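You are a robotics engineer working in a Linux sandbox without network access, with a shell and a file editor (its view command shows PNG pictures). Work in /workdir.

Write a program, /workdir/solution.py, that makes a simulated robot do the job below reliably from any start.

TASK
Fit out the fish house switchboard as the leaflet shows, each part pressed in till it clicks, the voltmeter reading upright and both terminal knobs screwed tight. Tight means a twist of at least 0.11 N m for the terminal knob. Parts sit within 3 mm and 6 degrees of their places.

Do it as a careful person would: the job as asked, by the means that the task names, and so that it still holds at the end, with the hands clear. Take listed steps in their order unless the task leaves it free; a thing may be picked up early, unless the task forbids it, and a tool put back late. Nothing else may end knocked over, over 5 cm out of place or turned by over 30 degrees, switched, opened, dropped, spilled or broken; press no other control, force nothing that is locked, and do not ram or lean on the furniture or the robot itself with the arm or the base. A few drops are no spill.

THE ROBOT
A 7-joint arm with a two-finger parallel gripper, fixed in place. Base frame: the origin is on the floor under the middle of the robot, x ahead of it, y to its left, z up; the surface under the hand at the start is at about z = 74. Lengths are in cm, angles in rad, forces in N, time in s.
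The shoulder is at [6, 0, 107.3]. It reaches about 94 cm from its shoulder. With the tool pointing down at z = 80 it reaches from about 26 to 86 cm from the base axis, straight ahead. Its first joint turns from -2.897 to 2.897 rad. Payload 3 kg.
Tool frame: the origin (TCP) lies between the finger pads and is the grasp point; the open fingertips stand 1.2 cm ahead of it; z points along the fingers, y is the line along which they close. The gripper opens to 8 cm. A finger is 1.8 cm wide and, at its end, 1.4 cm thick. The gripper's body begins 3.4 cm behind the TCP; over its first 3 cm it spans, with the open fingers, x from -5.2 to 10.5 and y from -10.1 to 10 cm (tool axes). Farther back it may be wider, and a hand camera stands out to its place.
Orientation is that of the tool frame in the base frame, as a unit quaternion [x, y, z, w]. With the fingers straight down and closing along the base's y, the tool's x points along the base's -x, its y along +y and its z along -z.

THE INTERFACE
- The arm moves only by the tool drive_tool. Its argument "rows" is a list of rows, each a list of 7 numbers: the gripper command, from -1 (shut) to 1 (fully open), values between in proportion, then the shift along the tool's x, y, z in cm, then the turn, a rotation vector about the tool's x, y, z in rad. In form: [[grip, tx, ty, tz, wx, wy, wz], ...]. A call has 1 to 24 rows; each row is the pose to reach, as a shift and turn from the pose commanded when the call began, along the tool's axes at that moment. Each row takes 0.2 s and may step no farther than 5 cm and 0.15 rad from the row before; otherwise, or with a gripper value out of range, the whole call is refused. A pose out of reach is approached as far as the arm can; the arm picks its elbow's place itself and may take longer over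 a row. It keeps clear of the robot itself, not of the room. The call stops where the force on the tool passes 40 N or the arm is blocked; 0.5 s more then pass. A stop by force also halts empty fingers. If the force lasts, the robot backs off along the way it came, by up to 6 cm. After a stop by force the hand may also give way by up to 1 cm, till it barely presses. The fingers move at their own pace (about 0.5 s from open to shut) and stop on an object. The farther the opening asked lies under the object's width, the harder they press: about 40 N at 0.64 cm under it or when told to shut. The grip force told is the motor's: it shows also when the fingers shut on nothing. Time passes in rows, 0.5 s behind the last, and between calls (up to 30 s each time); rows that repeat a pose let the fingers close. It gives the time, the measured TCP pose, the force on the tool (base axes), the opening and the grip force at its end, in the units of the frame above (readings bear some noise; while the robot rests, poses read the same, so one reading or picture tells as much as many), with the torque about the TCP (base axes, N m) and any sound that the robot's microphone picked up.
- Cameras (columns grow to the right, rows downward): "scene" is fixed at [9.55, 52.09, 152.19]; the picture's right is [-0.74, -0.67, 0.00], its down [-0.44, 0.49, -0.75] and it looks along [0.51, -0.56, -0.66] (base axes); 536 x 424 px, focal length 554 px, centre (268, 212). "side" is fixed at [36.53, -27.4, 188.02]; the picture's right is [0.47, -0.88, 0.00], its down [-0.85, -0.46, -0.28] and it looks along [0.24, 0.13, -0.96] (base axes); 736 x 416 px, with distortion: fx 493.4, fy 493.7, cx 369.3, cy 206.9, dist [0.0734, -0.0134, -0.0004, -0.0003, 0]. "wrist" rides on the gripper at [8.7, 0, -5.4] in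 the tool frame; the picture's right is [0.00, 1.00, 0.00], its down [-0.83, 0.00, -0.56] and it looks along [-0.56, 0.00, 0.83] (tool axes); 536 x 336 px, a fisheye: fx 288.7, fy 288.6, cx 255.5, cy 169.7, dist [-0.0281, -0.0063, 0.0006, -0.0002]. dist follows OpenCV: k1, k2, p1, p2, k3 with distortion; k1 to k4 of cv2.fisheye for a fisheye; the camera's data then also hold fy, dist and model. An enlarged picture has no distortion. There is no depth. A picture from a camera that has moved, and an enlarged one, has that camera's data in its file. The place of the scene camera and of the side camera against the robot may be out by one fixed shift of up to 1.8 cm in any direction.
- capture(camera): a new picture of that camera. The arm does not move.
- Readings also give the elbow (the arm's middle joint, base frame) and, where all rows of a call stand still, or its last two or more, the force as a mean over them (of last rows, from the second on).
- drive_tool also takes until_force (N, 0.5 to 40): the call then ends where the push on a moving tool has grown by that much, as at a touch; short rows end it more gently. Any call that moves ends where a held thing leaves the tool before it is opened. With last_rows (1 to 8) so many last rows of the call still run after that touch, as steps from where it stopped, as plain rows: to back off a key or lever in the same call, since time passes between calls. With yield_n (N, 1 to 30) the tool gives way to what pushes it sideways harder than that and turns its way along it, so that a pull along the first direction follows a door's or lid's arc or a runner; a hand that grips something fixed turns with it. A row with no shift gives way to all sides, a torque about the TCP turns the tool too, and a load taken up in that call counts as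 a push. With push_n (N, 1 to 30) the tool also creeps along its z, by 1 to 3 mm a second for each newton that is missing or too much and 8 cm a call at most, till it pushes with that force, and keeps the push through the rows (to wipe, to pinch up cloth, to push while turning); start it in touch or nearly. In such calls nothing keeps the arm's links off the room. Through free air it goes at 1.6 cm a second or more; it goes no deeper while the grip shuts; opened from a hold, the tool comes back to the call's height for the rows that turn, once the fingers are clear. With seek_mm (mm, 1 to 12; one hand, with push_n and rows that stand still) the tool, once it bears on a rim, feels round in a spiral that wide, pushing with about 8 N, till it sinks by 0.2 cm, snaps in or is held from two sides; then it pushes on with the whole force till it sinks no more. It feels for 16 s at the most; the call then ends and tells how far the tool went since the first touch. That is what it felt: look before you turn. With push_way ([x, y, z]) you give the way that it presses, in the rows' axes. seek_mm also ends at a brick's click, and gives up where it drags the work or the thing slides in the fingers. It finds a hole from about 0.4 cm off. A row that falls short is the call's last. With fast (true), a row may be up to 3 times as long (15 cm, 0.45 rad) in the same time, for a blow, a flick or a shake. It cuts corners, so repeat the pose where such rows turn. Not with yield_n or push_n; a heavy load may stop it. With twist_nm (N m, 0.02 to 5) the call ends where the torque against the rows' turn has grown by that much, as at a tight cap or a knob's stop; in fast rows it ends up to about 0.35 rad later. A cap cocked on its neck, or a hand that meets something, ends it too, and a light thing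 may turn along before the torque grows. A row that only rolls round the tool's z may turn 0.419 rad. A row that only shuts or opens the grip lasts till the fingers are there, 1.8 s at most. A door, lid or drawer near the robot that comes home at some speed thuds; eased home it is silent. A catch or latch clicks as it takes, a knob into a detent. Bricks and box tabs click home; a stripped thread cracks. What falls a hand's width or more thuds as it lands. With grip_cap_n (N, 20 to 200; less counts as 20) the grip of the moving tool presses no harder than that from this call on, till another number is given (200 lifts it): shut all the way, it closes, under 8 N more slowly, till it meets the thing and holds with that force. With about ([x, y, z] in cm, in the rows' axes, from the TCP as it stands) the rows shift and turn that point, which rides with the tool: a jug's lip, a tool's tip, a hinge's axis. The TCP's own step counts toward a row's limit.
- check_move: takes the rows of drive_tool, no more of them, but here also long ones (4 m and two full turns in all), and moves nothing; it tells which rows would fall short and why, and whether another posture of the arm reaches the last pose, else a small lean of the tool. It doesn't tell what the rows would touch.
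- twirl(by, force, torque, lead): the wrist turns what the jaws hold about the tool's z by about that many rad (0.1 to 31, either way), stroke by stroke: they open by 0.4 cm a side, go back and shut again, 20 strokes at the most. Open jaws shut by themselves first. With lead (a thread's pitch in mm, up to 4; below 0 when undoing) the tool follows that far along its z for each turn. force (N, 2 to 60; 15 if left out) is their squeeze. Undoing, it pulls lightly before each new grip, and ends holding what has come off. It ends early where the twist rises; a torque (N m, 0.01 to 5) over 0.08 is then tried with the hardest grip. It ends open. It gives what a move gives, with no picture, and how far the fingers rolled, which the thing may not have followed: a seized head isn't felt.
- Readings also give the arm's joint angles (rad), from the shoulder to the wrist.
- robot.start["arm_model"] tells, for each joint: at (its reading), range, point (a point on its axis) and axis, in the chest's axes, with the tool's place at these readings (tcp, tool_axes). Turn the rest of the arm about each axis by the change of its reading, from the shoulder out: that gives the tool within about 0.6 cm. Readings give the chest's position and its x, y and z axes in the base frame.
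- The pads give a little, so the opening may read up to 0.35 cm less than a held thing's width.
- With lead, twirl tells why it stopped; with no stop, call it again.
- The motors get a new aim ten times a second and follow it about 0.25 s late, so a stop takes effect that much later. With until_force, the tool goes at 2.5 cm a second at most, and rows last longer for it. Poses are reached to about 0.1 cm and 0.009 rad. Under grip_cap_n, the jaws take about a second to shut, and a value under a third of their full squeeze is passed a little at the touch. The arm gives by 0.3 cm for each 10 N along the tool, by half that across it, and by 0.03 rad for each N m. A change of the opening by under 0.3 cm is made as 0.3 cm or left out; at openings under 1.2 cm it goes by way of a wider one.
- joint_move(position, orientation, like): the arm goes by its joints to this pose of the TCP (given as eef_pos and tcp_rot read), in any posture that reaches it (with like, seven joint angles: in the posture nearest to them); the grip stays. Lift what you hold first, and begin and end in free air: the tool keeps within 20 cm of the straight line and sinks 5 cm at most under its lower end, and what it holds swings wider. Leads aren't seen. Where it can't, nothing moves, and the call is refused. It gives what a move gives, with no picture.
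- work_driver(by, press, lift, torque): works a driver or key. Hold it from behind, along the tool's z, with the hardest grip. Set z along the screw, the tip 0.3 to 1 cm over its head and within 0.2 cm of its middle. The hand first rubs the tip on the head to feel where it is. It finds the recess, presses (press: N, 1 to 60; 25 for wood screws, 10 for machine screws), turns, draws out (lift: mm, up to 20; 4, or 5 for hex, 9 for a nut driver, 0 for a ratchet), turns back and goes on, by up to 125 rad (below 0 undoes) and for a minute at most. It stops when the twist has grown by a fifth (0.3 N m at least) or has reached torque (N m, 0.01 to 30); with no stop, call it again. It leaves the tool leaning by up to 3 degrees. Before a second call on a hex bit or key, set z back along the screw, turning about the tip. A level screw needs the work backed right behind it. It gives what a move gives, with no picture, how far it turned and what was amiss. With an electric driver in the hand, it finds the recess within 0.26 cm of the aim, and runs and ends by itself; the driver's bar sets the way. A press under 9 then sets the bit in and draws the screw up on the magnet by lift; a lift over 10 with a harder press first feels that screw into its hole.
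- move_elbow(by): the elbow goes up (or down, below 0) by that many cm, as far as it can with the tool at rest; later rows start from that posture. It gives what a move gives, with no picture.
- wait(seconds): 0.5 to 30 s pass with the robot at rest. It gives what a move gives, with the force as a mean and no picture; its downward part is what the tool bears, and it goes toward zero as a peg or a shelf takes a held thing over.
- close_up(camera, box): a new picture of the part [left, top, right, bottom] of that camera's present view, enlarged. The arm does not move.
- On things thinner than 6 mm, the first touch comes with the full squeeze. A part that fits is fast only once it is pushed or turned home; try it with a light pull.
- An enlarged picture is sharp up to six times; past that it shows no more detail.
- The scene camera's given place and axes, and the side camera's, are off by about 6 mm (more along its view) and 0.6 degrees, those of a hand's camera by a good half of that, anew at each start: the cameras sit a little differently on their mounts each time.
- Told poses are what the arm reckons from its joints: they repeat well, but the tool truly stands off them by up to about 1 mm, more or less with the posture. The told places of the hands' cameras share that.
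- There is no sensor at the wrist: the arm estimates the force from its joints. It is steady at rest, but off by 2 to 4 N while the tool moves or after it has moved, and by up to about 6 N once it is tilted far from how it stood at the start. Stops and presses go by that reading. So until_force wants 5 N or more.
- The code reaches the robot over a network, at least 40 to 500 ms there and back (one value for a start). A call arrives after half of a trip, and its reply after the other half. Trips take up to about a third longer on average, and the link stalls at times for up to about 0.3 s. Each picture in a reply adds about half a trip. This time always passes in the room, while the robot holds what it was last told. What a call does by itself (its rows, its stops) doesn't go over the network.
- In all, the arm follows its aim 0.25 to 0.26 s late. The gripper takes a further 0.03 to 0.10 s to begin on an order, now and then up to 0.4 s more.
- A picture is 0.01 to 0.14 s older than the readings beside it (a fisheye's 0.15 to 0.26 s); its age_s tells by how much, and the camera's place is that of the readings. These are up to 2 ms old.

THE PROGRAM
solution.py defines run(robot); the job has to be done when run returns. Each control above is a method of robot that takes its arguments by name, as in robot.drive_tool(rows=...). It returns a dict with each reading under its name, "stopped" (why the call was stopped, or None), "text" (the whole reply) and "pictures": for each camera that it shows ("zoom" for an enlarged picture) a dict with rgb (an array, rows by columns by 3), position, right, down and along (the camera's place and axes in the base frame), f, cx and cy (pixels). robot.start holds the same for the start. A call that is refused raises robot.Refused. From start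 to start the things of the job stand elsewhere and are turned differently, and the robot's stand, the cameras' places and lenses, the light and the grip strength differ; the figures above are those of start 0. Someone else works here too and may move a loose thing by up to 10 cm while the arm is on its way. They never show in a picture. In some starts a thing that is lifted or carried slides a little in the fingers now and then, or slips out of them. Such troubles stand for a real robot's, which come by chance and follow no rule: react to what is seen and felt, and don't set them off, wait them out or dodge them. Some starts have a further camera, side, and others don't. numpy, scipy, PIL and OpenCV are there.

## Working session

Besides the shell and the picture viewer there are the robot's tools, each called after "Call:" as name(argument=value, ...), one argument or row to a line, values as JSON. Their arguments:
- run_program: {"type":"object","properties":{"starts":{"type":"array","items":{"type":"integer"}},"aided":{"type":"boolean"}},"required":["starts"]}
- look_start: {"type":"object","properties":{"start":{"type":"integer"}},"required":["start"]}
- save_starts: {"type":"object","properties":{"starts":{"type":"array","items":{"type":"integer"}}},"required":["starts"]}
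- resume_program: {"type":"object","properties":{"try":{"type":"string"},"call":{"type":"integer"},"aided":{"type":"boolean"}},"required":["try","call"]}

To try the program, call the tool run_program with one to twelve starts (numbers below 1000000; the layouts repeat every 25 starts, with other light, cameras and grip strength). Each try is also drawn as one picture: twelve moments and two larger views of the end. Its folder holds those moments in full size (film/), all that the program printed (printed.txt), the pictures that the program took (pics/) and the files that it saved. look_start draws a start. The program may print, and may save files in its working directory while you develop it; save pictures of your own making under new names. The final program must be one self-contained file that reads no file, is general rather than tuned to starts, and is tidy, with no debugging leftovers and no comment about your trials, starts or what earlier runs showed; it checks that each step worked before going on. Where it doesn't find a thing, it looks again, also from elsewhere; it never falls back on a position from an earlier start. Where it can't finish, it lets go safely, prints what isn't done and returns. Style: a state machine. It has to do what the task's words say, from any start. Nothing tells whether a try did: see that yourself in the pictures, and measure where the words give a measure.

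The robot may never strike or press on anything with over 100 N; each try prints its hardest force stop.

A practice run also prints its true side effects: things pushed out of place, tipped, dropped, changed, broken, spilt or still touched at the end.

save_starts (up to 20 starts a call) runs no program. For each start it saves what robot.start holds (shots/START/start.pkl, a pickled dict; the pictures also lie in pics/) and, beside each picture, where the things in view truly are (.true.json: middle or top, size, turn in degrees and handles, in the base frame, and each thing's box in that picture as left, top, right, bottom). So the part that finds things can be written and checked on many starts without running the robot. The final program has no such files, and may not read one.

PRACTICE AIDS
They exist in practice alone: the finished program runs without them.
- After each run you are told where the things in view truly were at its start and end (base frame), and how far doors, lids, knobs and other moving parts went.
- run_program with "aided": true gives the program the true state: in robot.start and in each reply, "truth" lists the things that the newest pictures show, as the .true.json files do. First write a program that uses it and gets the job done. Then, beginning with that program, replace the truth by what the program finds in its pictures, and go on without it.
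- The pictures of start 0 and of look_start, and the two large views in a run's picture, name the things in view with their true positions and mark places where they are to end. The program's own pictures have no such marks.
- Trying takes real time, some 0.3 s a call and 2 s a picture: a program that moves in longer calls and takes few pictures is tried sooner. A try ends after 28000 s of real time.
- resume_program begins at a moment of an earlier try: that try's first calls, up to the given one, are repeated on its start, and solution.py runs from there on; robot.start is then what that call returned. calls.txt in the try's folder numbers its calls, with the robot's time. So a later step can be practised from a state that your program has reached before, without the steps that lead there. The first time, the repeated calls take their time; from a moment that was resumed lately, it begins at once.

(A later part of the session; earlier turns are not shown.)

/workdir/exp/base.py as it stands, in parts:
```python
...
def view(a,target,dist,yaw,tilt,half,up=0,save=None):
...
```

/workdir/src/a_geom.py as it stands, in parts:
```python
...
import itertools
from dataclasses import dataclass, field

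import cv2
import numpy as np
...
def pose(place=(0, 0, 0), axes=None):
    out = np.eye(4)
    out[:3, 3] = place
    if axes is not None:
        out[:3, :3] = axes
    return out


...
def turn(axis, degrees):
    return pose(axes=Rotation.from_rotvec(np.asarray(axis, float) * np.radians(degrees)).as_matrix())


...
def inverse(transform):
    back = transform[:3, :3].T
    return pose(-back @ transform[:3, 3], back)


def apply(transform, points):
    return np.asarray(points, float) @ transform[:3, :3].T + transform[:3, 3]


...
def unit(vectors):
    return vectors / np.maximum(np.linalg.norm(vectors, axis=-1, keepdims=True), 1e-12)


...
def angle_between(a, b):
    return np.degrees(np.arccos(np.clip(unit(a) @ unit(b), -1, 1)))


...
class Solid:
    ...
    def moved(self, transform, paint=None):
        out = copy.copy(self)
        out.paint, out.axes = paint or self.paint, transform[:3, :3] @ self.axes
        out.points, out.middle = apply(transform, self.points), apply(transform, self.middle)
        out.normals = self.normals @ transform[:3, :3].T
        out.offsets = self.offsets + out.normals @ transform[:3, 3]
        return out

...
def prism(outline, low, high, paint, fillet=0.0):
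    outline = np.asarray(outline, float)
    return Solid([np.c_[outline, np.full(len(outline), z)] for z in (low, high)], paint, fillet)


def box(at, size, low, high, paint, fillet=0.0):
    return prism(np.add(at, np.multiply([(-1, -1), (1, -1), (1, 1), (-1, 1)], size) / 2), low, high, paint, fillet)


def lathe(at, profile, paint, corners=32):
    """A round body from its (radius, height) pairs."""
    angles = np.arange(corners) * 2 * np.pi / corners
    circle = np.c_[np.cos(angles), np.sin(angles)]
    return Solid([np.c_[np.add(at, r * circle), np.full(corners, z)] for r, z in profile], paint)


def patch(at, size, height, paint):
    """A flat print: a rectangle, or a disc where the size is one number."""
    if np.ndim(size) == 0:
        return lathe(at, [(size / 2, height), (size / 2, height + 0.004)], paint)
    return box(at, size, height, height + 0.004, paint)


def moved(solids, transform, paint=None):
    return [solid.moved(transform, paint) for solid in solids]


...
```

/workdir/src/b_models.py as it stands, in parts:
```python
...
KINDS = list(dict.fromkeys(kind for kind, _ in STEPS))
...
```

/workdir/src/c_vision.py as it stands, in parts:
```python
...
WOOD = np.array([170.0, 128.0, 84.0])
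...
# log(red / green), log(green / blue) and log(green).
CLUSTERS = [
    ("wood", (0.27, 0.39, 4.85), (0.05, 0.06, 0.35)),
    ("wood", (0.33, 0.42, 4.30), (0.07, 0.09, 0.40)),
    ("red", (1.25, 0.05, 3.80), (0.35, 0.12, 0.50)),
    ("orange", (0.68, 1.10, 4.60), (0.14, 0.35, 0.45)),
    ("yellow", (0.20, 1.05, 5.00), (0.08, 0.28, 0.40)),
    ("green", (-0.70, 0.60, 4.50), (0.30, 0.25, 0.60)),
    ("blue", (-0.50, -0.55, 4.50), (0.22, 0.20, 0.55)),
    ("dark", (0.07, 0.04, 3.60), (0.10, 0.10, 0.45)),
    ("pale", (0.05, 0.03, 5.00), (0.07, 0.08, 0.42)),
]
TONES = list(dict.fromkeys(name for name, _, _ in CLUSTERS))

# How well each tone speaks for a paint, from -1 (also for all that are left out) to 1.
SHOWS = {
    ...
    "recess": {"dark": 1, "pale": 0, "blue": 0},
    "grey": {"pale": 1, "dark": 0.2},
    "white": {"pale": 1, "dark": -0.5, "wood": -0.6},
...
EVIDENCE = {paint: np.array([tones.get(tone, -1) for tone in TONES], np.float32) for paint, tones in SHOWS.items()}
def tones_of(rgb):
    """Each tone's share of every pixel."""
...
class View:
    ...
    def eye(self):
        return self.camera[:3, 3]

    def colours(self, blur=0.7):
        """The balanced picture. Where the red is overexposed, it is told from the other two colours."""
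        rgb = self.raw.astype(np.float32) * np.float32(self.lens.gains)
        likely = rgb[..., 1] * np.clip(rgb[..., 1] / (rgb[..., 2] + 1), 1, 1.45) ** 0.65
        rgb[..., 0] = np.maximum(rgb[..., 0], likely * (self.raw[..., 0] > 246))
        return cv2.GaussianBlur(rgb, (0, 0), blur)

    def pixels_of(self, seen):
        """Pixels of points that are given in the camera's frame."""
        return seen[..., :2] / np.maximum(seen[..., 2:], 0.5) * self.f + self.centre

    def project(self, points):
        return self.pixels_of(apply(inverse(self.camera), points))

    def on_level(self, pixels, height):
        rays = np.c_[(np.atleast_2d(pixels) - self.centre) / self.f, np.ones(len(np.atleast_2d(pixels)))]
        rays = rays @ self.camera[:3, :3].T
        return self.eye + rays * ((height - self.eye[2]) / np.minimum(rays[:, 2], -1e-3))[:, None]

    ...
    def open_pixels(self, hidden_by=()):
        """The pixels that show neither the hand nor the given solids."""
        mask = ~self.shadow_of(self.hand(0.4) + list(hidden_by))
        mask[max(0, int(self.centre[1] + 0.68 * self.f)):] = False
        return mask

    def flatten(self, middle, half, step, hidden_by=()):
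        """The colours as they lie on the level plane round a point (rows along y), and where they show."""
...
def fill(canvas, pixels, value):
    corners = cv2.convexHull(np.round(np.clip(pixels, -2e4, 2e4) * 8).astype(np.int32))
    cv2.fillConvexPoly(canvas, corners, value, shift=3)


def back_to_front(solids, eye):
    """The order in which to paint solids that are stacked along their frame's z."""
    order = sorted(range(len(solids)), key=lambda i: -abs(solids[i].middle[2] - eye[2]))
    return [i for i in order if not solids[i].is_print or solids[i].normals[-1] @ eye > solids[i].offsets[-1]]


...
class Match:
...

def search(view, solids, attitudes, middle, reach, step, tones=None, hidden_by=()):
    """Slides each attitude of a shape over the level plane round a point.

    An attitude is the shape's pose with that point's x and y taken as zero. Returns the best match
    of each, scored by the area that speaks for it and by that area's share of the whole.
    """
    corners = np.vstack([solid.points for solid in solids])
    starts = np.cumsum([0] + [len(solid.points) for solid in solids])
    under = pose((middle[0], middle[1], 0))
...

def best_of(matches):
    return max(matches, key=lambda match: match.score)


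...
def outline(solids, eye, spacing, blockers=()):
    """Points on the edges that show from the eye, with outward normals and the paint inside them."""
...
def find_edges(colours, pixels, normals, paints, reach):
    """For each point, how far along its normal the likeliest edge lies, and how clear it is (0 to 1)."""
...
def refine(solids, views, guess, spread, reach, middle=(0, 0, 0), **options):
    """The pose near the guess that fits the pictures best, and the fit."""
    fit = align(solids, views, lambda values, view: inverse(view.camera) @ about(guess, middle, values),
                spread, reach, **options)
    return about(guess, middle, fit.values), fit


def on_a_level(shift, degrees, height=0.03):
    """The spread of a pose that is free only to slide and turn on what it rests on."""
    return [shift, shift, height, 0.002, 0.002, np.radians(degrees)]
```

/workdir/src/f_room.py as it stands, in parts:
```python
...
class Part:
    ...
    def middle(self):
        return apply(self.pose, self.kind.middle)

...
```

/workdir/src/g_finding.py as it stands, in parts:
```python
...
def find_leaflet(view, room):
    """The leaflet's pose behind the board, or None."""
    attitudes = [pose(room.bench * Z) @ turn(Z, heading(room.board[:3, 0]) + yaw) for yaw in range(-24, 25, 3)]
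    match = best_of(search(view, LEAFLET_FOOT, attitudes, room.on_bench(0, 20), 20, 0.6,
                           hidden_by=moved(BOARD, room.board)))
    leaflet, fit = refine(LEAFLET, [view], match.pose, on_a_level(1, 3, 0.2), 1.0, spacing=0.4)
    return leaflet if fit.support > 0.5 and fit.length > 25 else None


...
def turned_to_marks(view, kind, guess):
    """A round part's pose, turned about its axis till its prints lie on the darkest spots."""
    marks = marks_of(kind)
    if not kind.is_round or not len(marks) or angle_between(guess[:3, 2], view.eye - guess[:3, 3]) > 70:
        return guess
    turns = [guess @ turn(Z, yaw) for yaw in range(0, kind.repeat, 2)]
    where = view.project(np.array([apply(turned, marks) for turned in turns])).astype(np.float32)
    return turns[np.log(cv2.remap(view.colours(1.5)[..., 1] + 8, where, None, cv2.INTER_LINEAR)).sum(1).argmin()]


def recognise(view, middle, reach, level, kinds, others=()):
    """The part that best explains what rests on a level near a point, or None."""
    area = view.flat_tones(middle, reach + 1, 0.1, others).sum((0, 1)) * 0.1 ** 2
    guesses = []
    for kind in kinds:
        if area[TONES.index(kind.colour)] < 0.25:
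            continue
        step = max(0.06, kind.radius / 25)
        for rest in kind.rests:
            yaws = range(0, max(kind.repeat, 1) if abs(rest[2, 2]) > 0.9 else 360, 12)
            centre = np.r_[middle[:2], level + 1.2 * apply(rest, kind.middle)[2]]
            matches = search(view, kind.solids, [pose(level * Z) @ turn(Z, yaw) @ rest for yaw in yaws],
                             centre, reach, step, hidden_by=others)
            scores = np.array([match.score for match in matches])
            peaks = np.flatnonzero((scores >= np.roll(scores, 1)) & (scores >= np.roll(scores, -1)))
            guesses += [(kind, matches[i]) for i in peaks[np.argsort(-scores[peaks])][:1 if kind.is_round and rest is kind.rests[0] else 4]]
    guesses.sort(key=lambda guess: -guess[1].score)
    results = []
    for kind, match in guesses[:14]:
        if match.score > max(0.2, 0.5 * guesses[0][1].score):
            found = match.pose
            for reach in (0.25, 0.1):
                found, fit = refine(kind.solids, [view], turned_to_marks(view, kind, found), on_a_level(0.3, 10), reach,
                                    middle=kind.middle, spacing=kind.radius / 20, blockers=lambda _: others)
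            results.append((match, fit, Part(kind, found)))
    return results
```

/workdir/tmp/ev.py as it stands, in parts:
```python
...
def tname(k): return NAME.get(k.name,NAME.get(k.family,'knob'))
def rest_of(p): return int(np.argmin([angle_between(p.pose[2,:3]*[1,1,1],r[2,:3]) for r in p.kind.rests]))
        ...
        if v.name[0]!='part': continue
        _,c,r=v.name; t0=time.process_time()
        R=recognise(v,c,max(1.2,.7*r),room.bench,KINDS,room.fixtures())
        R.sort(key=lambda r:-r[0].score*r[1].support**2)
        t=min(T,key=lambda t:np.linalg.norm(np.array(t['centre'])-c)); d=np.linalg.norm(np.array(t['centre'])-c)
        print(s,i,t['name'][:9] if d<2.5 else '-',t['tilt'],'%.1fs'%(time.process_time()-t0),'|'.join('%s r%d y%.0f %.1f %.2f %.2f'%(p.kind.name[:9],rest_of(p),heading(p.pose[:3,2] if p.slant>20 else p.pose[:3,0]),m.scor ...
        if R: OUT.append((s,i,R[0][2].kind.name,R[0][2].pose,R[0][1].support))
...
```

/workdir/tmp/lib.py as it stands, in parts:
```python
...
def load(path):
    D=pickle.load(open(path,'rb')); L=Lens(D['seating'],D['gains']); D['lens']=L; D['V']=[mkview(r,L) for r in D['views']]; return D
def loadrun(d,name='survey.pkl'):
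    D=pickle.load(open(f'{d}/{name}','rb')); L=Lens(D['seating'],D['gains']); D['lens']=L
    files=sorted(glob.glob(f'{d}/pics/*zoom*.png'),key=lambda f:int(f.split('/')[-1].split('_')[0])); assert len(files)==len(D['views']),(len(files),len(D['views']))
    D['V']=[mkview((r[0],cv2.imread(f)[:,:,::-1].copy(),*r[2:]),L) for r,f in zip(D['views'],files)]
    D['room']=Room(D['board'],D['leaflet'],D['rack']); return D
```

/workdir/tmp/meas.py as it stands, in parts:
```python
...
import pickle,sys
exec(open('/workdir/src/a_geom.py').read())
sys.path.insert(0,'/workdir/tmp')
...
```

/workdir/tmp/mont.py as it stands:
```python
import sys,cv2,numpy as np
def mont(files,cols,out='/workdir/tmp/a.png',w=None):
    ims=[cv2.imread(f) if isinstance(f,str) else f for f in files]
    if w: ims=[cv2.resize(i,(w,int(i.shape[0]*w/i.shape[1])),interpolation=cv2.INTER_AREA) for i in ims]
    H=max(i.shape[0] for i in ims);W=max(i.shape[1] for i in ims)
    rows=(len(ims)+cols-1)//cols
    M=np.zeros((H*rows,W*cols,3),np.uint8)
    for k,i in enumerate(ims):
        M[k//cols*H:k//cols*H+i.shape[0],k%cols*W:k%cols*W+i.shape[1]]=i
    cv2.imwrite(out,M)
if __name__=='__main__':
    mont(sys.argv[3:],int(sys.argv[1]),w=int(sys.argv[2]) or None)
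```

View /workdir/tmp/a.png

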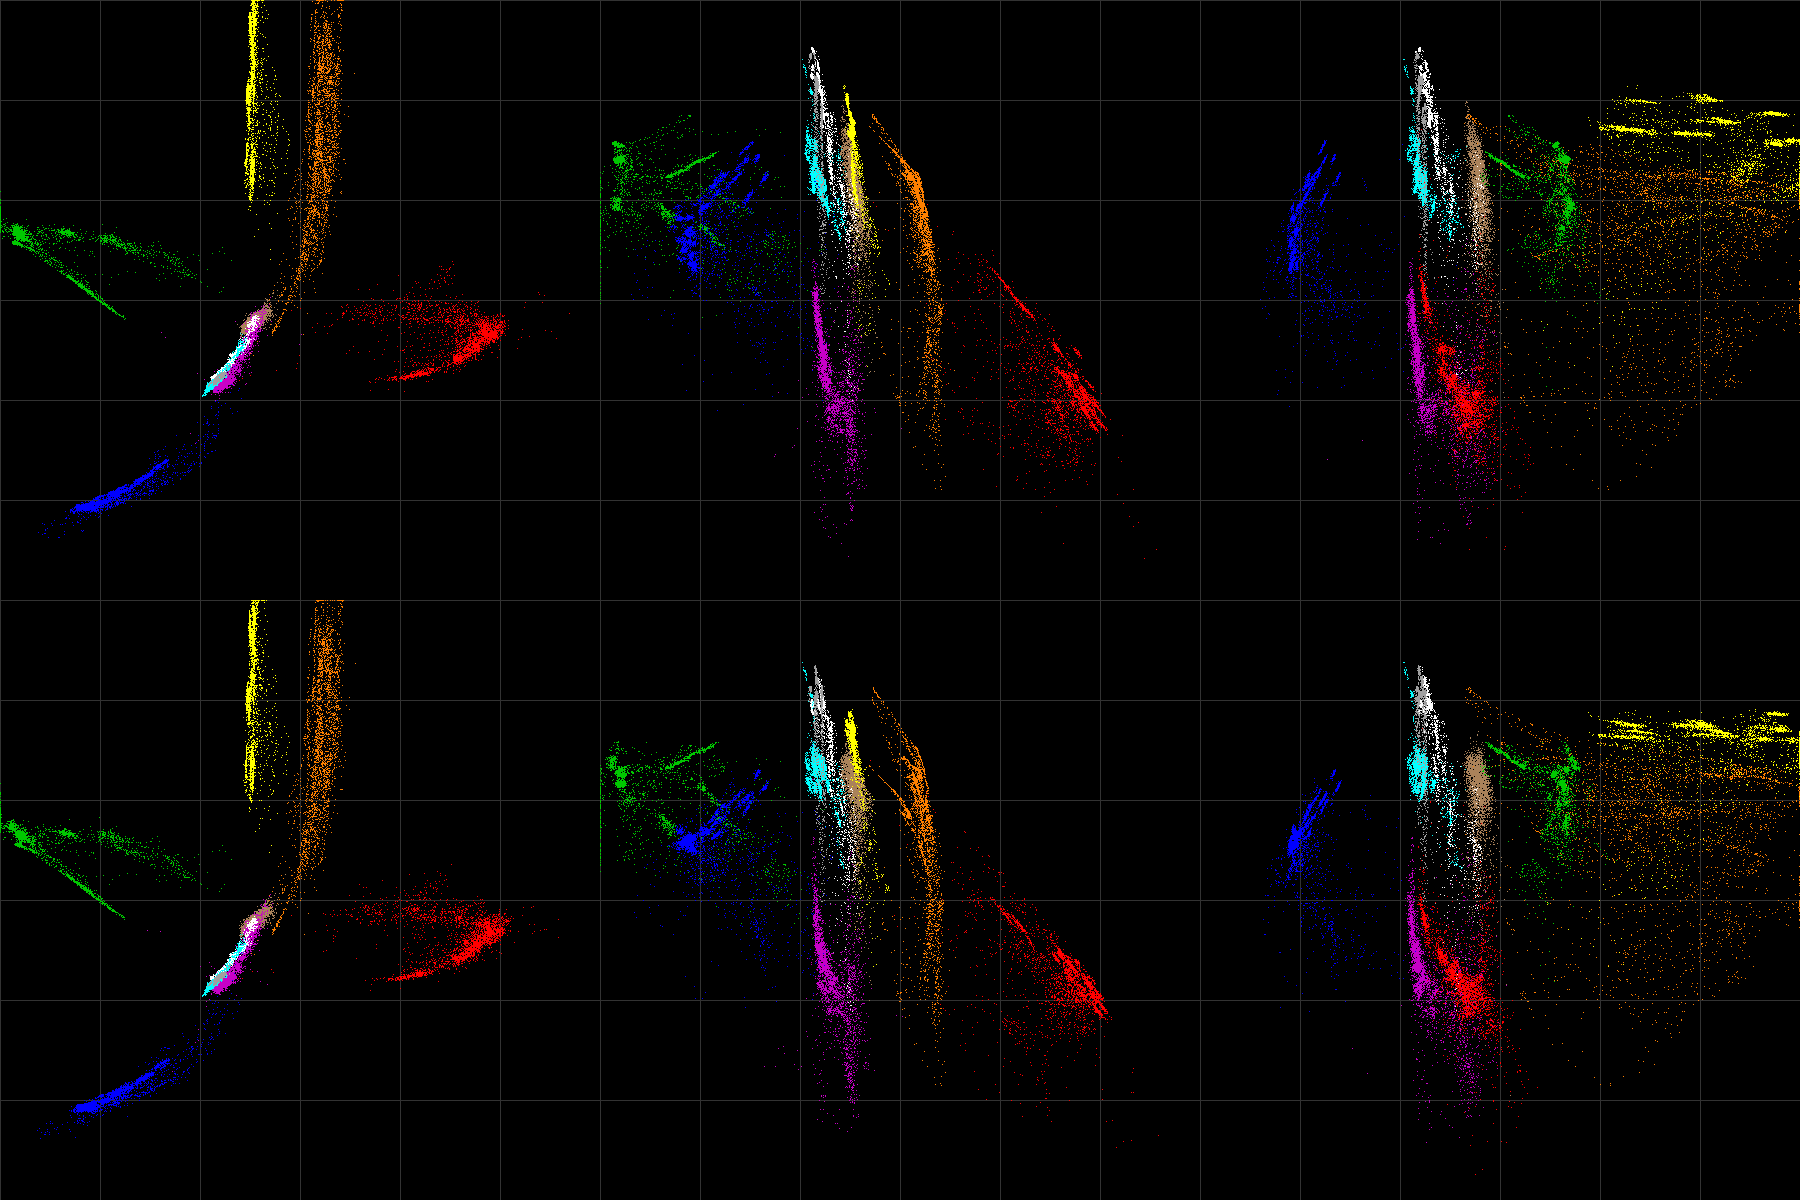

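```bash
cd /workdir && python - <<'E'
p='src/c_vision.py'; s=open(p).read()
a=s.index('CLUSTERS = ['); b=s.index('TONES =')
s=s[:a]+'''CLUSTERS = [
    ("wood", (0.27, 0.39, 4.85), (0.04, 0.05, 0.28)),
    ("wood", (0.32, 0.44, 4.45), (0.05, 0.06, 0.25)),
    ("red", (1.25, 0.30, 3.90), (0.28, 0.16, 0.40)),
    ("orange", (0.60, 1.25, 4.65), (0.09, 0.42, 0.45)),
    ("yellow", (0.26, 1.45, 5.00), (0.07, 0.38, 0.35)),
    ("green", (-0.65, 0.72, 4.75), (0.32, 0.20, 0.50)),
    ("blue", (-0.40, -0.44, 4.55), (0.20, 0.15, 0.45)),
    ("dark", (0.10, 0.07, 3.80), (0.08, 0.08, 0.40)),
    ("dark", (0.23, 0.26, 3.60), (0.08, 0.11, 0.35)),
    ("pale", (0.07, 0.08, 5.05), (0.06, 0.07, 0.38)),
    ("pale", (0.16, 0.21, 4.95), (0.05, 0.06, 0.32)),
]
'''+s[b:]
s=s.replace('"grey": {"pale": 1, "dark": 0.2}','"grey": {"pale": 1, "dark": 0.5}')
s=s.replace('''    def colours(self, blur=0.7):
        """The balanced picture. Where the red is overexposed, it is told from the other two colours."""
        rgb = self.raw.astype(np.float32) * np.float32(self.lens.gains)
        likely = rgb[..., 1] * np.clip(rgb[..., 1] / (rgb[..., 2] + 1), 1, 1.45) ** 0.65
        rgb[..., 0] = np.maximum(rgb[..., 0], likely * (self.raw[..., 0] > 246))
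        return cv2.GaussianBlur(rgb, (0, 0), blur)
''','''    @cached_property
    def balanced(self):
        """The picture with the bench brought to WOOD. Overexposed red is told from the other two colours."""
        rgb = self.raw.astype(np.float32) * np.float32(self.lens.gains)
        likely = rgb[..., 1] * np.clip(rgb[..., 1] / (rgb[..., 2] + 1), 1, 1.45) ** 0.65
        rgb[..., 0] = np.maximum(rgb[..., 0], likely * (self.raw[..., 0] > 246))
        sample = rgb[::8, ::8]
        wood = tones_of(sample)[..., 0] > 0.8
        return rgb * np.float32(np.clip(WOOD[1] / np.median(sample[wood, 1]), 0.7, 1.4) if wood.mean() > 0.25 else 1)

    def colours(self, blur=0.7):
        return cv2.GaussianBlur(self.balanced, (0, 0), blur)
''')
open(p,'w').write(s)
p='src/a_geom.py'; s=open(p).read()
s=s.replace("from dataclasses import dataclass, field\n","from dataclasses import dataclass, field\nfrom functools import cached_property\n")
open(p,'w').write(s)
p='src/g_finding.py'; s=open(p).read()
s=s.replace("np.log(cv2.remap(view.colours(1.5)[..., 1] + 8, where, None, cv2.INTER_LINEAR)).sum(1)","np.log(cv2.remap(view.colours(1.5)[..., 1], where, None, cv2.INTER_LINEAR) + 8).sum(1)")
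s=s.replace("on_a_level(1, 3, 0.2), 1.0, spacing=0.4)","on_a_level(1, 3), 1.0, spacing=0.4)")
open(p,'w').write(s)
p='tmp/ev.py'; s=open(p).read()
s=s.replace("        _,c,r=v.name; t0=time.process_time()\n","""        _,c,r=v.name; t0=time.process_time()
        ring=v.project(c+(r+.6)*np.array([X,Y,-X,-Y,0*X])).astype(int)
        if ring.min()<0 or ring.max()>535 or not v.open_pixels()[ring[:,1],ring[:,0]].all(): continue
""").replace("        print(s,i,t[","""        good=R and R[0][1].support>.72 and (len(R)<2 or R[0][0].score*R[0][1].support**2>1.5*R[1][0].score*R[1][1].support**2) and (R[0][2].kind.family=='knob' and rest_of(R[0][2])==0 or tname(R[0][2].kind)==t['name'])
        if not good: print(s,i,round(angle_between(v.eye-c,Z)),t[""")
open(p,'w').write(s)
E
cd tmp; export OMP_NUM_THREADS=1; (python ev.py 0 2 > o0.txt &  python ev.py 1 3 > o1.txt; wait); cat o0.txt o1.txt; python -c "
import pickle;print([len(pickle.load(open(f,'rb'))) for f in ('rec0.pkl','rec1.pkl')])"
```

```text
0 23 32 cube rela 90 2.1s relay r2 y28 9.7 0.59 0.42|relay r1 y25 9.6 0.63 0.29|relay r3 y-122 9.1 0.65 0.27
0 30 26 rocker sw 83 1.0s red rocke r1 y-143 11.6 0.81 0.71|red rocke r2 y-145 10.5 0.83 0.54
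0 40 17 rocker sw 83 1.0s blue rock r1 y-42 7.7 0.61 0.69|USB charg r1 y-43 6.3 0.49 0.39|blue rock r2 y-43 6.5 0.65 0.29
0 42 39 voltmeter 0 1.7s relay r2 y140 6.0 0.39 0.26|relay r2 y-28 6.9 0.45 0.23|voltmeter r0 y120 5.8 0.42 0.22
2 8 34 rocker sw 83 1.1s green roc r1 y83 12.5 0.76 0.62|green roc r2 y83 10.0 0.67 0.40
2 9 47 - 0 2.2s relay r1 y94 7.9 0.41 0.20|relay r2 y-146 7.1 0.35 0.19|relay r1 y37 7.9 0.40 0.17
2 23 25 - 89 0.6s black kno r0 y2 2.4 0.51 0.71|black kno r1 y56 2.5 0.61 0.41|black kno r1 y130 2.3 0.47 0.38
1 11 48 - 89 0.7s black kno r1 y126 4.9 0.72 0.69|black kno r0 y-1 5.0 0.72 0.66|black kno r1 y39 4.8 0.86 0.49
1 12 52 - 0 2.2s relay r1 y93 6.5 0.29 0.24|relay r2 y51 6.5 0.34 0.23|relay r1 y32 6.4 0.30 0.23
1 14 22 - 89 1.0s yellow fu r2 y-44 1.0 0.48 0.44|yellow fu r1 y-59 1.5 0.42 0.17
1 17 38 flat fuse 89 1.5s fuse cove r0 y-1 6.1 0.09 0.84|fuse cove r1 y179 5.8 0.10 0.39|fuse cove r1 y-1 5.8 0.10 0.38
1 23 34 fuse cove 0 1.2s fuse cove r0 y20 53.4 0.81 0.67|fuse cove r2 y110 34.4 0.64 0.17|fuse cove r2 y-70 34.4 0.64 0.13
1 27 32 cube rela 90 2.0s relay r2 y57 9.6 0.59 0.30|relay r1 y67 9.4 0.61 0.21|relay r1 y-130 8.6 0.57 0.14
1 40 33 - 83 1.3s relay r0 y88 1.7 0.11 0.34|fuse cove r2 y176 2.0 0.04 0.18|fuse cove r2 y-5 2.0 0.04 0.16
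3 7 29 dome lamp 81 1.2s lamp r1 y36 10.9 0.66 0.78|voltmeter r1 y36 6.0 0.50 0.86|voltmeter r2 y-57 5.5 0.46 0.27
3 23 36 - 89 0.5s black kno r0 y3 3.7 0.66 0.71|black kno r1 y66 3.6 0.76 0.42|black kno r1 y156 3.6 0.62 0.41
3 24 43 - 89 1.6s red knob r0 y3 5.6 0.90 0.67|red knob r1 y155 5.4 0.86 0.58|red knob r1 y-20 3.9 0.62 0.49
3 27 29 voltmeter 0 2.0s voltmeter r0 y119 9.2 0.77 0.68|relay r2 y158 11.0 0.71 0.24|relay r1 y74 10.9 0.74 0.23
3 37 31 rocker sw 83 1.1s green roc r1 y157 13.1 0.81 0.57|green roc r2 y157 10.4 0.70 0.21
3 39 23 rocker sw 83 1.1s red rocke r1 y18 9.6 0.71 0.72|red rocke r2 y18 9.5 0.79 0.54
3 46 50 - 90 2.0s relay r1 y2 2.2 0.11 0.44|relay r0 y2 1.9 0.10 0.24|relay r1 y-165 2.5 0.12 0.19
[60, 59]
```

```bash
cd /workdir/tmp && cat > show.py <<'E'
from ev import *
def marks(view,solids,T,sp=.1):
    im=view.raw[:,:,::-1].copy(); seen=inverse(view.camera)@T
    P,N,paints=outline(solids,inverse(seen)[:3,3],sp); px=view.pixels_of(apply(seen,P)); n=unit(view.pixels_of(apply(seen,P+.01*N))-px)
    grain=np.linalg.norm(seen[:3,3])/view.f; off,cl=find_edges(view.colours(),px,n,paints,max(2,round(.04/grain)))
    for q,o,c in zip(px,off,cl):
        good=c*(abs(o)*grain<2.5*max(.6*grain,.012))
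        cv2.circle(im,tuple((q*16).astype(int)),20,(0,int(255*good),int(255*(1-good))),-1,cv2.LINE_AA,4)
    return im
if __name__=='__main__':
    R=pickle.load(open('rec0.pkl','rb'))+pickle.load(open('rec1.pkl','rb')); ims=[]
    for a in sys.argv[1:]:
        s,i=map(int,a.split('/')); D=loadrun(f'/workdir/runs/016_start{s}'); v=D['V'][i]
        _,_,name,P,sup=[r for r in R if r[:2]==(s,i)][0]; k=[k for k in KINDS if k.name==name][0]
        ims.append(marks(v,k.solids,P))
    mont(ims,4,w=450)
E
python show.py 0/23 0/42 2/9 1/12 1/27 3/37 3/27 3/7 2/8 1/11 3/24 1/23
```

```text
(no output)
```

View /workdir/tmp/a.png

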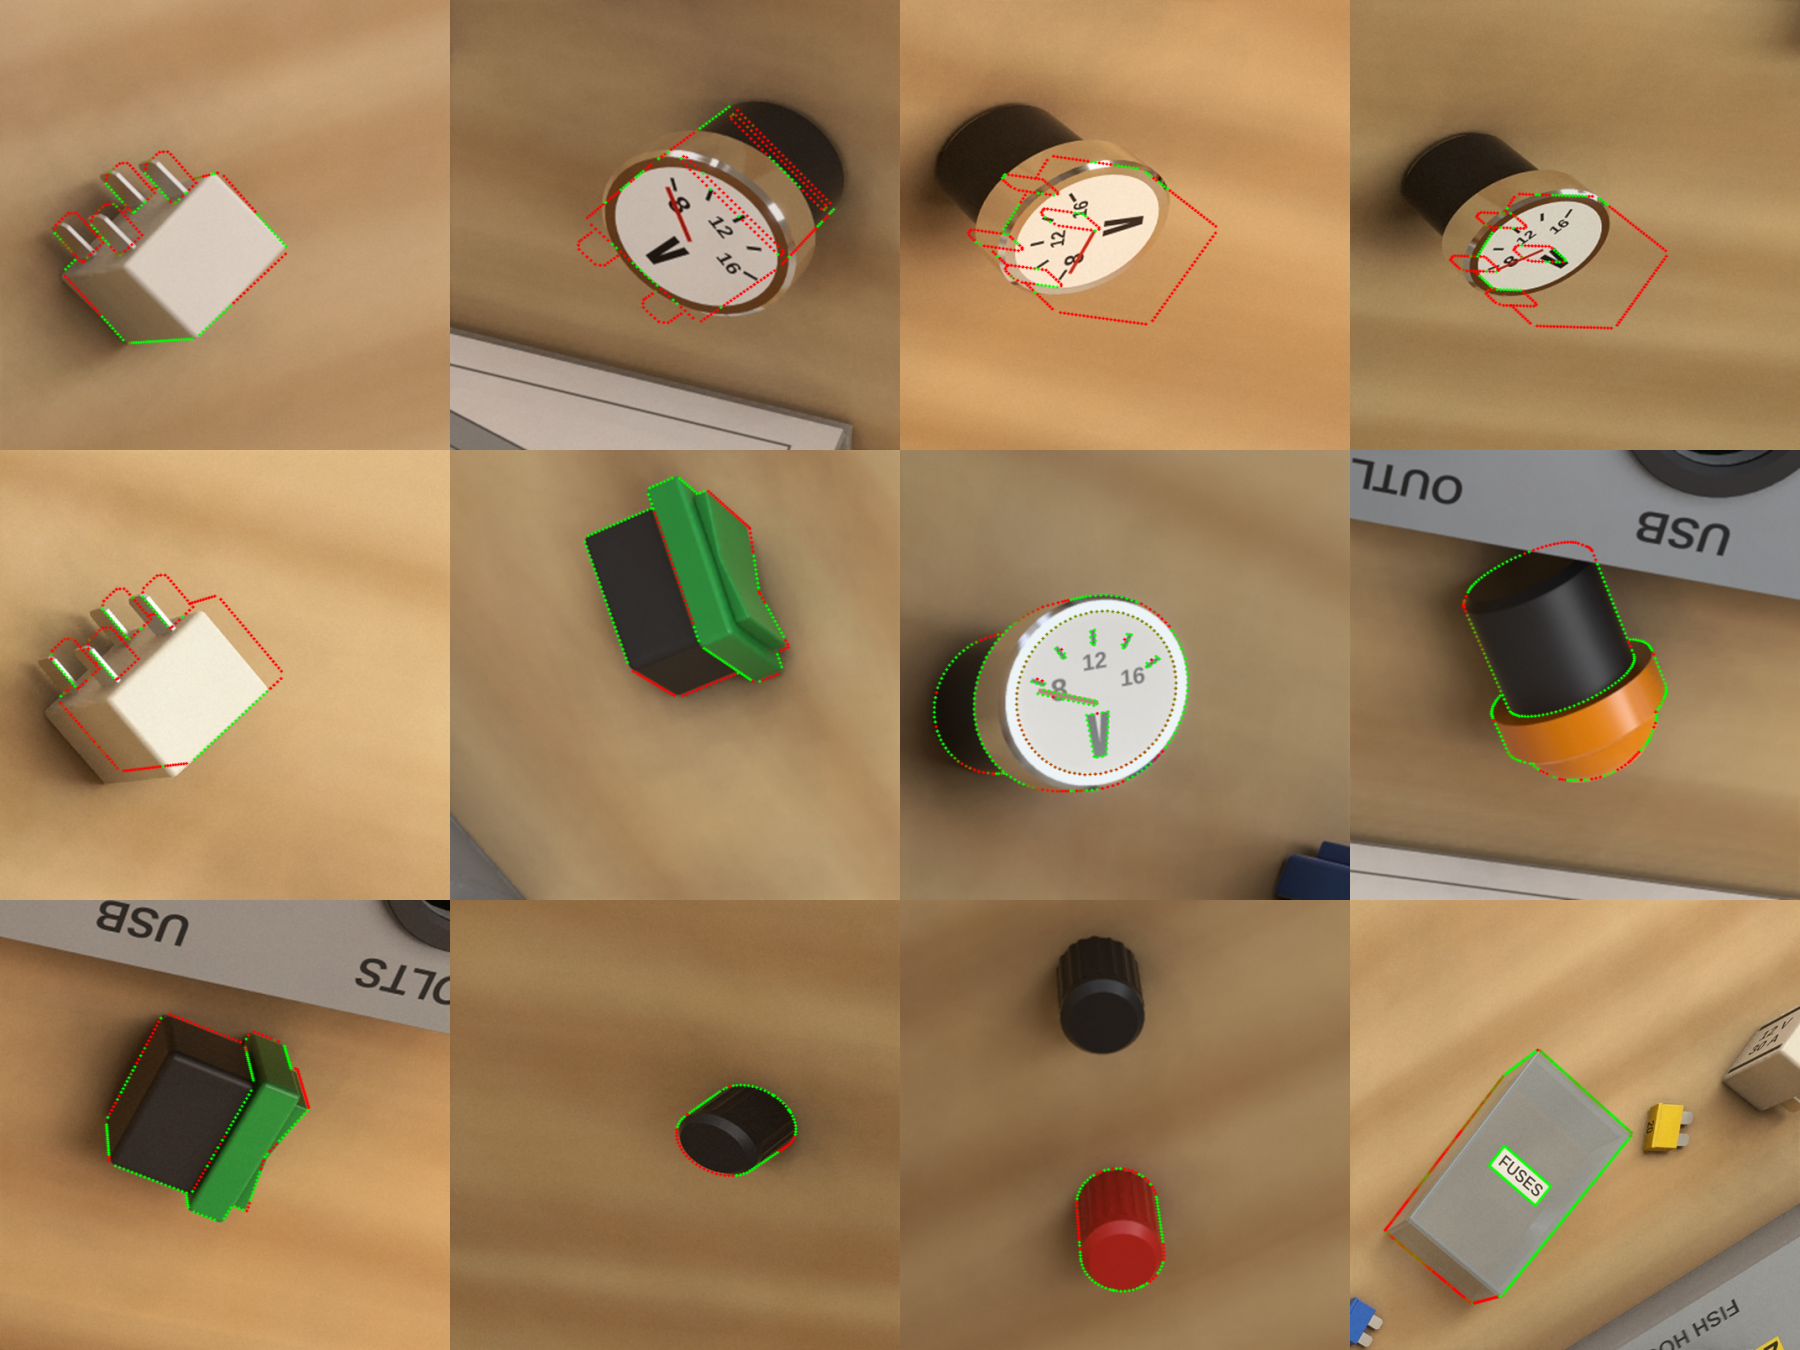

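```bash
cd /workdir && python - <<'E'
p='src/c_vision.py'; s=open(p).read()
a=s.index('def search('); b=s.index('def best_of(')
s=s[:a]+'''def search(view, solids, attitudes, middle, reach, step, hidden_by=()):
    """Slides each attitude of a shape over the level plane round a point.

    An attitude is the shape's pose with that point's x and y taken as zero. Returns the best match
    of each, scored by the colours and edges that speak for it and by their share of the whole.
    """
    corners = np.vstack([solid.points for solid in solids])
    starts = np.cumsum([0] + [len(solid.points) for solid in solids])
    under = pose((middle[0], middle[1], 0))
    flat = []
    for attitude in attitudes:
        rays = apply(under @ attitude, corners) - view.eye
        flat.append((view.eye + rays * ((middle[2] - view.eye[2]) / rays[:, 2:]) - middle)[:, :2] / step)
    size, slide = int(np.abs(flat).max()) + 2, int(reach / step)
    rgb, shown = view.flatten(middle, (size + slide + 0.5) * step, step, hidden_by)
    tones, root = tones_of(rgb) * shown[..., None], np.sqrt(rgb + 20)
    slopes = np.linalg.norm(np.concatenate(np.gradient(root, axis=(0, 1)), 2), axis=2) / root.mean(2)
    edges = 2 * (np.minimum(slopes / 0.05, 1) - 0.35) * cv2.erode(shown, np.ones((3, 3), np.uint8))
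    paints = list(dict.fromkeys(solid.paint for solid in solids))
    evidence = [np.ascontiguousarray(tones @ EVIDENCE[paint]) for paint in paints]
    matches = []
    for attitude, pixels in zip(attitudes, flat):
        stencil = np.zeros((2 * size + 1,) * 2, np.uint8)
        for i in back_to_front(solids, apply(inverse(under @ attitude), view.eye)):
            fill(stencil, pixels[starts[i]:starts[i + 1]] + size, paints.index(solids[i].paint) + 1)
        borders = cv2.morphologyEx(stencil, cv2.MORPH_GRADIENT, cv2.getStructuringElement(cv2.MORPH_CROSS, (3, 3))) > 0
        scores, whole = cv2.matchTemplate(edges, borders.astype(np.float32), cv2.TM_CCORR), borders.sum() + 1
        for k, paint in enumerate(paints):
            mask = (stencil == k + 1).astype(np.float32)
            scores += cv2.matchTemplate(evidence[k], mask, cv2.TM_CCORR)
            whole += mask.sum() * EVIDENCE[paint].max()
        _, best, _, where = cv2.minMaxLoc(scores)
        shift = (np.array(where) - len(scores) // 2) * step
        matches.append(Match(best * step ** 2, best / whole, pose((*shift, 0)) @ under @ attitude))
    return matches


'''+s[b:]
open(p,'w').write(s)
p='src/g_finding.py'; s=open(p).read()
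s=s.replace("            centre = np.r_[middle[:2], level + 1.2 * apply(rest, kind.middle)[2]]\n","            centre = view.on_level(view.project(middle), level + 1.3 * apply(rest, kind.middle)[2])[0]\n")
s=s.replace("else 360, 12)","else 360, 10)")
open(p,'w').write(s)
p='tmp/ev.py'; s=open(p).read()
s=s.replace("max(1.2,.7*r)","max(1.5,.7*r)")
open(p,'w').write(s)
E
cd tmp; export OMP_NUM_THREADS=1; (python ev.py 0 2 > o0.txt &  python ev.py 1 3 > o1.txt; wait); cat o0.txt o1.txt; cat meas.py | head -50
```

```text
0 30 26 rocker sw 83 1.4s red rocke r1 y-143 14.7 0.86 0.71|red rocke r2 y-144 13.0 0.87 0.52
0 40 17 rocker sw 83 1.8s blue rock r1 y-42 11.3 0.74 0.69|USB charg r1 y-43 9.3 0.60 0.39|blue rock r2 y-43 8.4 0.69 0.29
2 8 34 rocker sw 83 1.7s green roc r1 y83 16.4 0.82 0.63|green roc r2 y83 13.1 0.73 0.42|voltmeter r1 y-11 8.5 0.55 0.29
2 13 18 - 89 0.7s black kno r0 y-9 3.0 0.59 0.71|black kno r1 y-154 3.2 0.60 0.42|black kno r1 y-18 3.0 0.58 0.39
2 23 25 - 89 0.7s black kno r0 y3 3.4 0.62 0.70|black kno r1 y168 3.1 0.54 0.42|black kno r1 y22 3.5 0.60 0.36
2 39 40 voltmeter 0 1.8s relay r2 y-10 7.4 0.36 0.21|relay r1 y-10 5.6 0.28 0.17|voltmeter r0 y105 6.7 0.33 0.16
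1 11 48 - 89 0.8s black kno r1 y126 6.1 0.77 0.68|black kno r0 y-1 6.2 0.78 0.67|black kno r1 y35 5.7 0.81 0.49
1 14 22 - 89 2.5s yellow fu r1 y-41 2.1 0.45 0.62|yellow fu r2 y-42 1.9 0.67 0.41|yellow fu r2 y-81 1.8 0.71 0.38
1 17 38 flat fuse 89 2.2s fuse cove r0 y-1 10.9 0.13 0.85|fuse cove r1 y179 11.8 0.18 0.71|fuse cove r1 y-1 11.8 0.18 0.70
1 23 34 fuse cove 0 1.6s fuse cove r0 y20 68.5 0.85 0.67|fuse cove r0 y110 37.1 0.45 0.20|fuse cove r1 y42 40.8 0.67 0.13
1 40 33 - 83 2.0s relay r0 y90 2.4 0.12 0.34|relay r0 y-1 2.3 0.11 0.34|relay r2 y-91 2.5 0.12 0.18
3 7 29 dome lamp 81 2.1s lamp r1 y36 14.4 0.72 0.77|voltmeter r1 y36 9.2 0.61 0.86|voltmeter r2 y-64 8.0 0.53 0.28
3 24 43 - 89 1.7s red knob r0 y2 6.7 0.95 0.66|red knob r1 y155 6.5 0.90 0.58|red knob r1 y-20 5.2 0.69 0.49
3 27 29 voltmeter 0 2.6s voltmeter r0 y119 15.3 0.84 0.68|relay r2 y155 13.5 0.71 0.24|relay r1 y80 14.1 0.73 0.23
3 37 31 rocker sw 83 1.6s green roc r1 y157 17.6 0.90 0.57|green roc r2 y157 12.6 0.71 0.21
3 39 23 rocker sw 83 1.6s red rocke r1 y18 14.7 0.86 0.72|red rocke r2 y17 12.6 0.84 0.42
3 46 50 - 90 1.8s relay r0 y92 3.6 0.13 0.40|relay r0 y2 3.0 0.11 0.37|relay r2 y89 3.3 0.13 0.28
"""offline dimension fitting"""
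import pickle,sys
exec(open('/workdir/src/a_geom.py').read())
sys.path.insert(0,'/workdir/tmp')
from mont import mont
np.set_printoptions(precision=3,suppress=True,linewidth=200)
class V:
    def __init__(s,p):
        s.p=p; s.rgb=cv2.GaussianBlur(p['rgb'].astype(np.float32),(0,0),0.7); s.f=p['f']; s.c=np.array([p['cx'],p['cy']])-0.5
        s.told=pose(p['position'],Rotation.from_matrix(np.c_[p['right'],p['down'],p['along']]).as_matrix())
    def px(s,Pc): return Pc[:,:2]/Pc[:,2:]*s.f+s.c
def samples(solids,eye,spacing,blockers=(),creases=False):
    out=[]
    for k,s in enumerate(solids):
        fac=s.normals@eye>s.offsets
        e=s.edges
        if s.is_print: sel=np.ones(len(e),bool)&fac[-1]
        else:
            sel=fac[e[:,2]]!=fac[e[:,3]]
            if creases: sel|=fac[e[:,2]]&fac[e[:,3]]&((s.normals[e[:,2]]*s.normals[e[:,3]]).sum(1)<0.3)
        for a,b,f0,f1 in e[sel]:
            A,B=s.points[a],s.points[b]; L=np.linalg.norm(B-A); n=max(1,int(L/spacing))
            if L<0.03: continue
            N=unit(np.cross(B-A,A-eye)); N*=np.sign(N@(A-s.middle))
            cr=fac[f0] and fac[f1] and not s.is_print
            off=-N*s.fillet*(abs(N@s.normals[f0])+abs(N@s.normals[f1])-1) if not cr else -(s.normals[f0]+s.normals[f1])*s.fillet*0.29
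            for t in (np.arange(n)+.5)/n:
                if min(t,1-t)*L<s.fillet: continue
                out.append((k,a,b,t,*off,*N,cr))
    o=np.array(out); P=pts(solids,o); N=o[:,7:10]
    al=list(solids)+list(blockers)
    i,_=cast(al,eye,unit(P-o[:,4:7]-0.02*N-eye)); j,_=cast(al,eye,unit(P-o[:,4:7]+0.04*N-eye))
    paints=np.array([s.paint for s in al]+['bg'])
    ok=(i==o[:,0])&((paints[j]!=paints[i])|(o[:,10]>0))&(paints[j]!='x')&(paints[i]!='x')
    return o[ok]
def pts(solids,o):
    base=np.cumsum([0]+[len(s.points) for s in solids])[o[:,0].astype(int)]; A=np.vstack([s.points for s in solids])
    return A[base+o[:,1].astype(int)]*(1-o[:,3:4])+A[base+o[:,2].astype(int)]*o[:,3:4]+o[:,4:7]
def search(v,uv,n,R):
    t=np.arange(-R-1,R+1.01,0.5); tang=np.c_[-n[:,1],n[:,0]]
    prof=0
    for a in (-1.5,0,1.5):
        q=(uv[:,None]+t[None,:,None]*n[:,None]+a*tang[:,None]).astype(np.float32)
        prof=prof+cv2.remap(v.rgb,q[...,0],q[...,1],cv2.INTER_LINEAR,borderMode=cv2.BORDER_REPLICATE)/3
    g=np.linalg.norm(prof[:,2:]-prof[:,:-2],axis=2); t=t[1:-1]
    sc=g*np.exp(-0.5*(t/(R*0.8))**2); sc[:,1:-1]*=(g[:,1:-1]>=g[:,:-2])&(g[:,1:-1]>=g[:,2:])
    k=sc[:,1:-1].argmax(1)+1; r=np.arange(len(k)); a,b,c=g[r,k-1],g[r,k],g[r,k+1]
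    d=t[k]+0.5*np.clip(0.5*(a-c)/np.minimum(a-2*b+c,-1e-6),-1,1)
    return d,b*(sc[r,k]>0)
def fit(build,D,free,views,place,x0,sig,reaches,spacing=0.25,blockers=lambda v,T:(),creases=False,show=None,w=None,cols=3):
```

```bash
cd /workdir/tmp && cat > dims.py <<'E'
from ev import *
R=pickle.load(open('rec0.pkl','rb'))+pickle.load(open('rec1.pkl','rb')); C={s:loadrun(f'/workdir/runs/016_start{s}') for s in range(4)}
def rock(c,w,l,d,f1,W,L,H,f2,pw,pl,h0,h1):
    solids = [box((0, 0), (w, l), -d, 0, "dark", f1), box((0, 0), (W, L), 0, H, c, f2)]
    for side in (-1, 1):
        wedge = [(0, H), (side * pl, H), (side * pl, h1), (0, h0)]
        solids.append(prism(wedge, -pw, pw, c).moved(turn(Z, 90) @ turn(X, 90)))
    return solids
def kn(c,r,h0,r1,h,rb,hb): return [lathe((0, 0), [(rb,0),(r, hb), (r, h0), (r1, h)], c)]
def cov(c,w,l,h,f): return [box((0, 0), (w, l), 0, h, "clear", f), patch((0, 0), (2.8, 1.0), h, "white")]
def lamp(c,rb,r,d,R_,h0,R1,h,dr,dh): return [lathe((0, 0), [(rb, -d), (r, r-rb-d), (r, 0)], "dark"),lathe((0, 0), [(R_, 0), (R_, h0), (R1, h)], c),lathe((0, 0), [(dr * np.cos(a), h + dh * np.sin(a)) for a in np.radians([0, 20, 40, 60, 78])],"orange", 24)]
J={'rocker':(rock,[2.02,3.02,2,.12,2.5,3.5,.85,.1,.94,1.39,1.0,1.29]),'knob':(kn,[1,1.58,.81,1.79,.99,.1]),'cover':(cov,[5.66,8.46,2.4,.05]),'lamp':(lamp,[1.26,1.42,2.6,1.8,.88,1.68,1,1.5,1.12])}
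for fam in sys.argv[1:]:
    build,x=J[fam]; x=np.array(x,float); S=[]
    for s,i,name,P,sup in R:
        k=[k for k in KINDS if k.name==name][0]
        if fam in(k.family,k.name) and sup>.55 and (s,i) not in((1,17),(1,11)): S.append([C[s]['V'][i],k,P])
    S=S[:16]
    def ev(x,keep=False):
        out=[]
        for r in S:
            P,f=refine(build(r[1].colour,*x),[r[0]],r[2],[.2,.2,.03,.01,.01,.05] if fam=='rocker' else on_a_level(.2,3),.05,middle=r[1].middle,spacing=.12); out.append(f.support)
            if keep: r[2]=P
        return np.mean(out)
    best=ev(x,True); print(fam,len(S),best)
    for st in (.05,.03,.02):
        for j in range(len(x)):
            for sg in (1,-1):
                while True:
                    y=x.copy(); y[j]+=sg*st; e=ev(y) if y[j]>=0 else 0
                    if e>best+.002: x,best=y,e
                    else: break
        best=ev(x,True); print(x,best)
    print([round(Part(r[1],r[2]).slant,1) for r in S])
E
export OMP_NUM_THREADS=1; (python dims.py rocker > o0.txt &  python dims.py knob cover lamp > o1.txt; wait); cat o0.txt o1.txt
```

```text
rocker 16 0.7641653
[1.97 3.02 2.   0.17 2.45 3.5  0.9  0.1  0.99 1.34 1.05 1.29] 0.8639033
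[2.   3.02 1.97 0.17 2.45 3.47 0.9  0.1  0.96 1.34 1.05 1.29] 0.9134307
[2.   3.02 1.97 0.17 2.43 3.47 0.9  0.1  0.96 1.34 1.05 1.29] 0.9204601
[np.float64(82.5), np.float64(82.7), np.float64(82.7), np.float64(82.5), np.float64(83.0), np.float64(82.8), np.float64(82.8), np.float64(82.5), np.float64(82.7), np.float64(82.6), np.float64(82.8), np.float64(83.0), np.float64(82.9), np.float64(82.5), np.float64(82.2), np.float64(83.1)]
knob 12 0.83124703
[1.   1.53 0.81 1.79 0.99 0.2 ] 0.9299505
[1.   1.5  0.81 1.79 0.99 0.2 ] 0.934382
[1.   1.5  0.81 1.79 0.99 0.2 ] 0.9346361
[np.float64(0.0), np.float64(0.0), np.float64(0.0), np.float64(0.0), np.float64(0.0), np.float64(0.0), np.float64(0.0), np.float64(0.0), np.float64(0.0), np.float64(0.0), np.float64(0.0), np.float64(0.0)]
cover 7 0.8448931
[5.66 8.41 2.4  0.05] 0.8573531
[5.66 8.44 2.4  0.05] 0.8692266
[5.66 8.44 2.4  0.07] 0.8722664
[np.float64(0.0), np.float64(0.1), np.float64(0.1), np.float64(0.0), np.float64(0.1), np.float64(0.2), np.float64(0.0)]
lamp 4 0.82130396
[1.21 1.42 2.6  1.8  0.88 1.68 1.   1.5  1.12] 0.8412832
[1.21 1.42 2.6  1.8  0.91 1.68 1.   1.5  1.12] 0.84492373
[1.21 1.4  2.62 1.78 0.91 1.68 1.   1.52 1.12] 0.8883331
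[np.float64(81.1), np.float64(81.0), np.float64(81.0), np.float64(81.1)]
```

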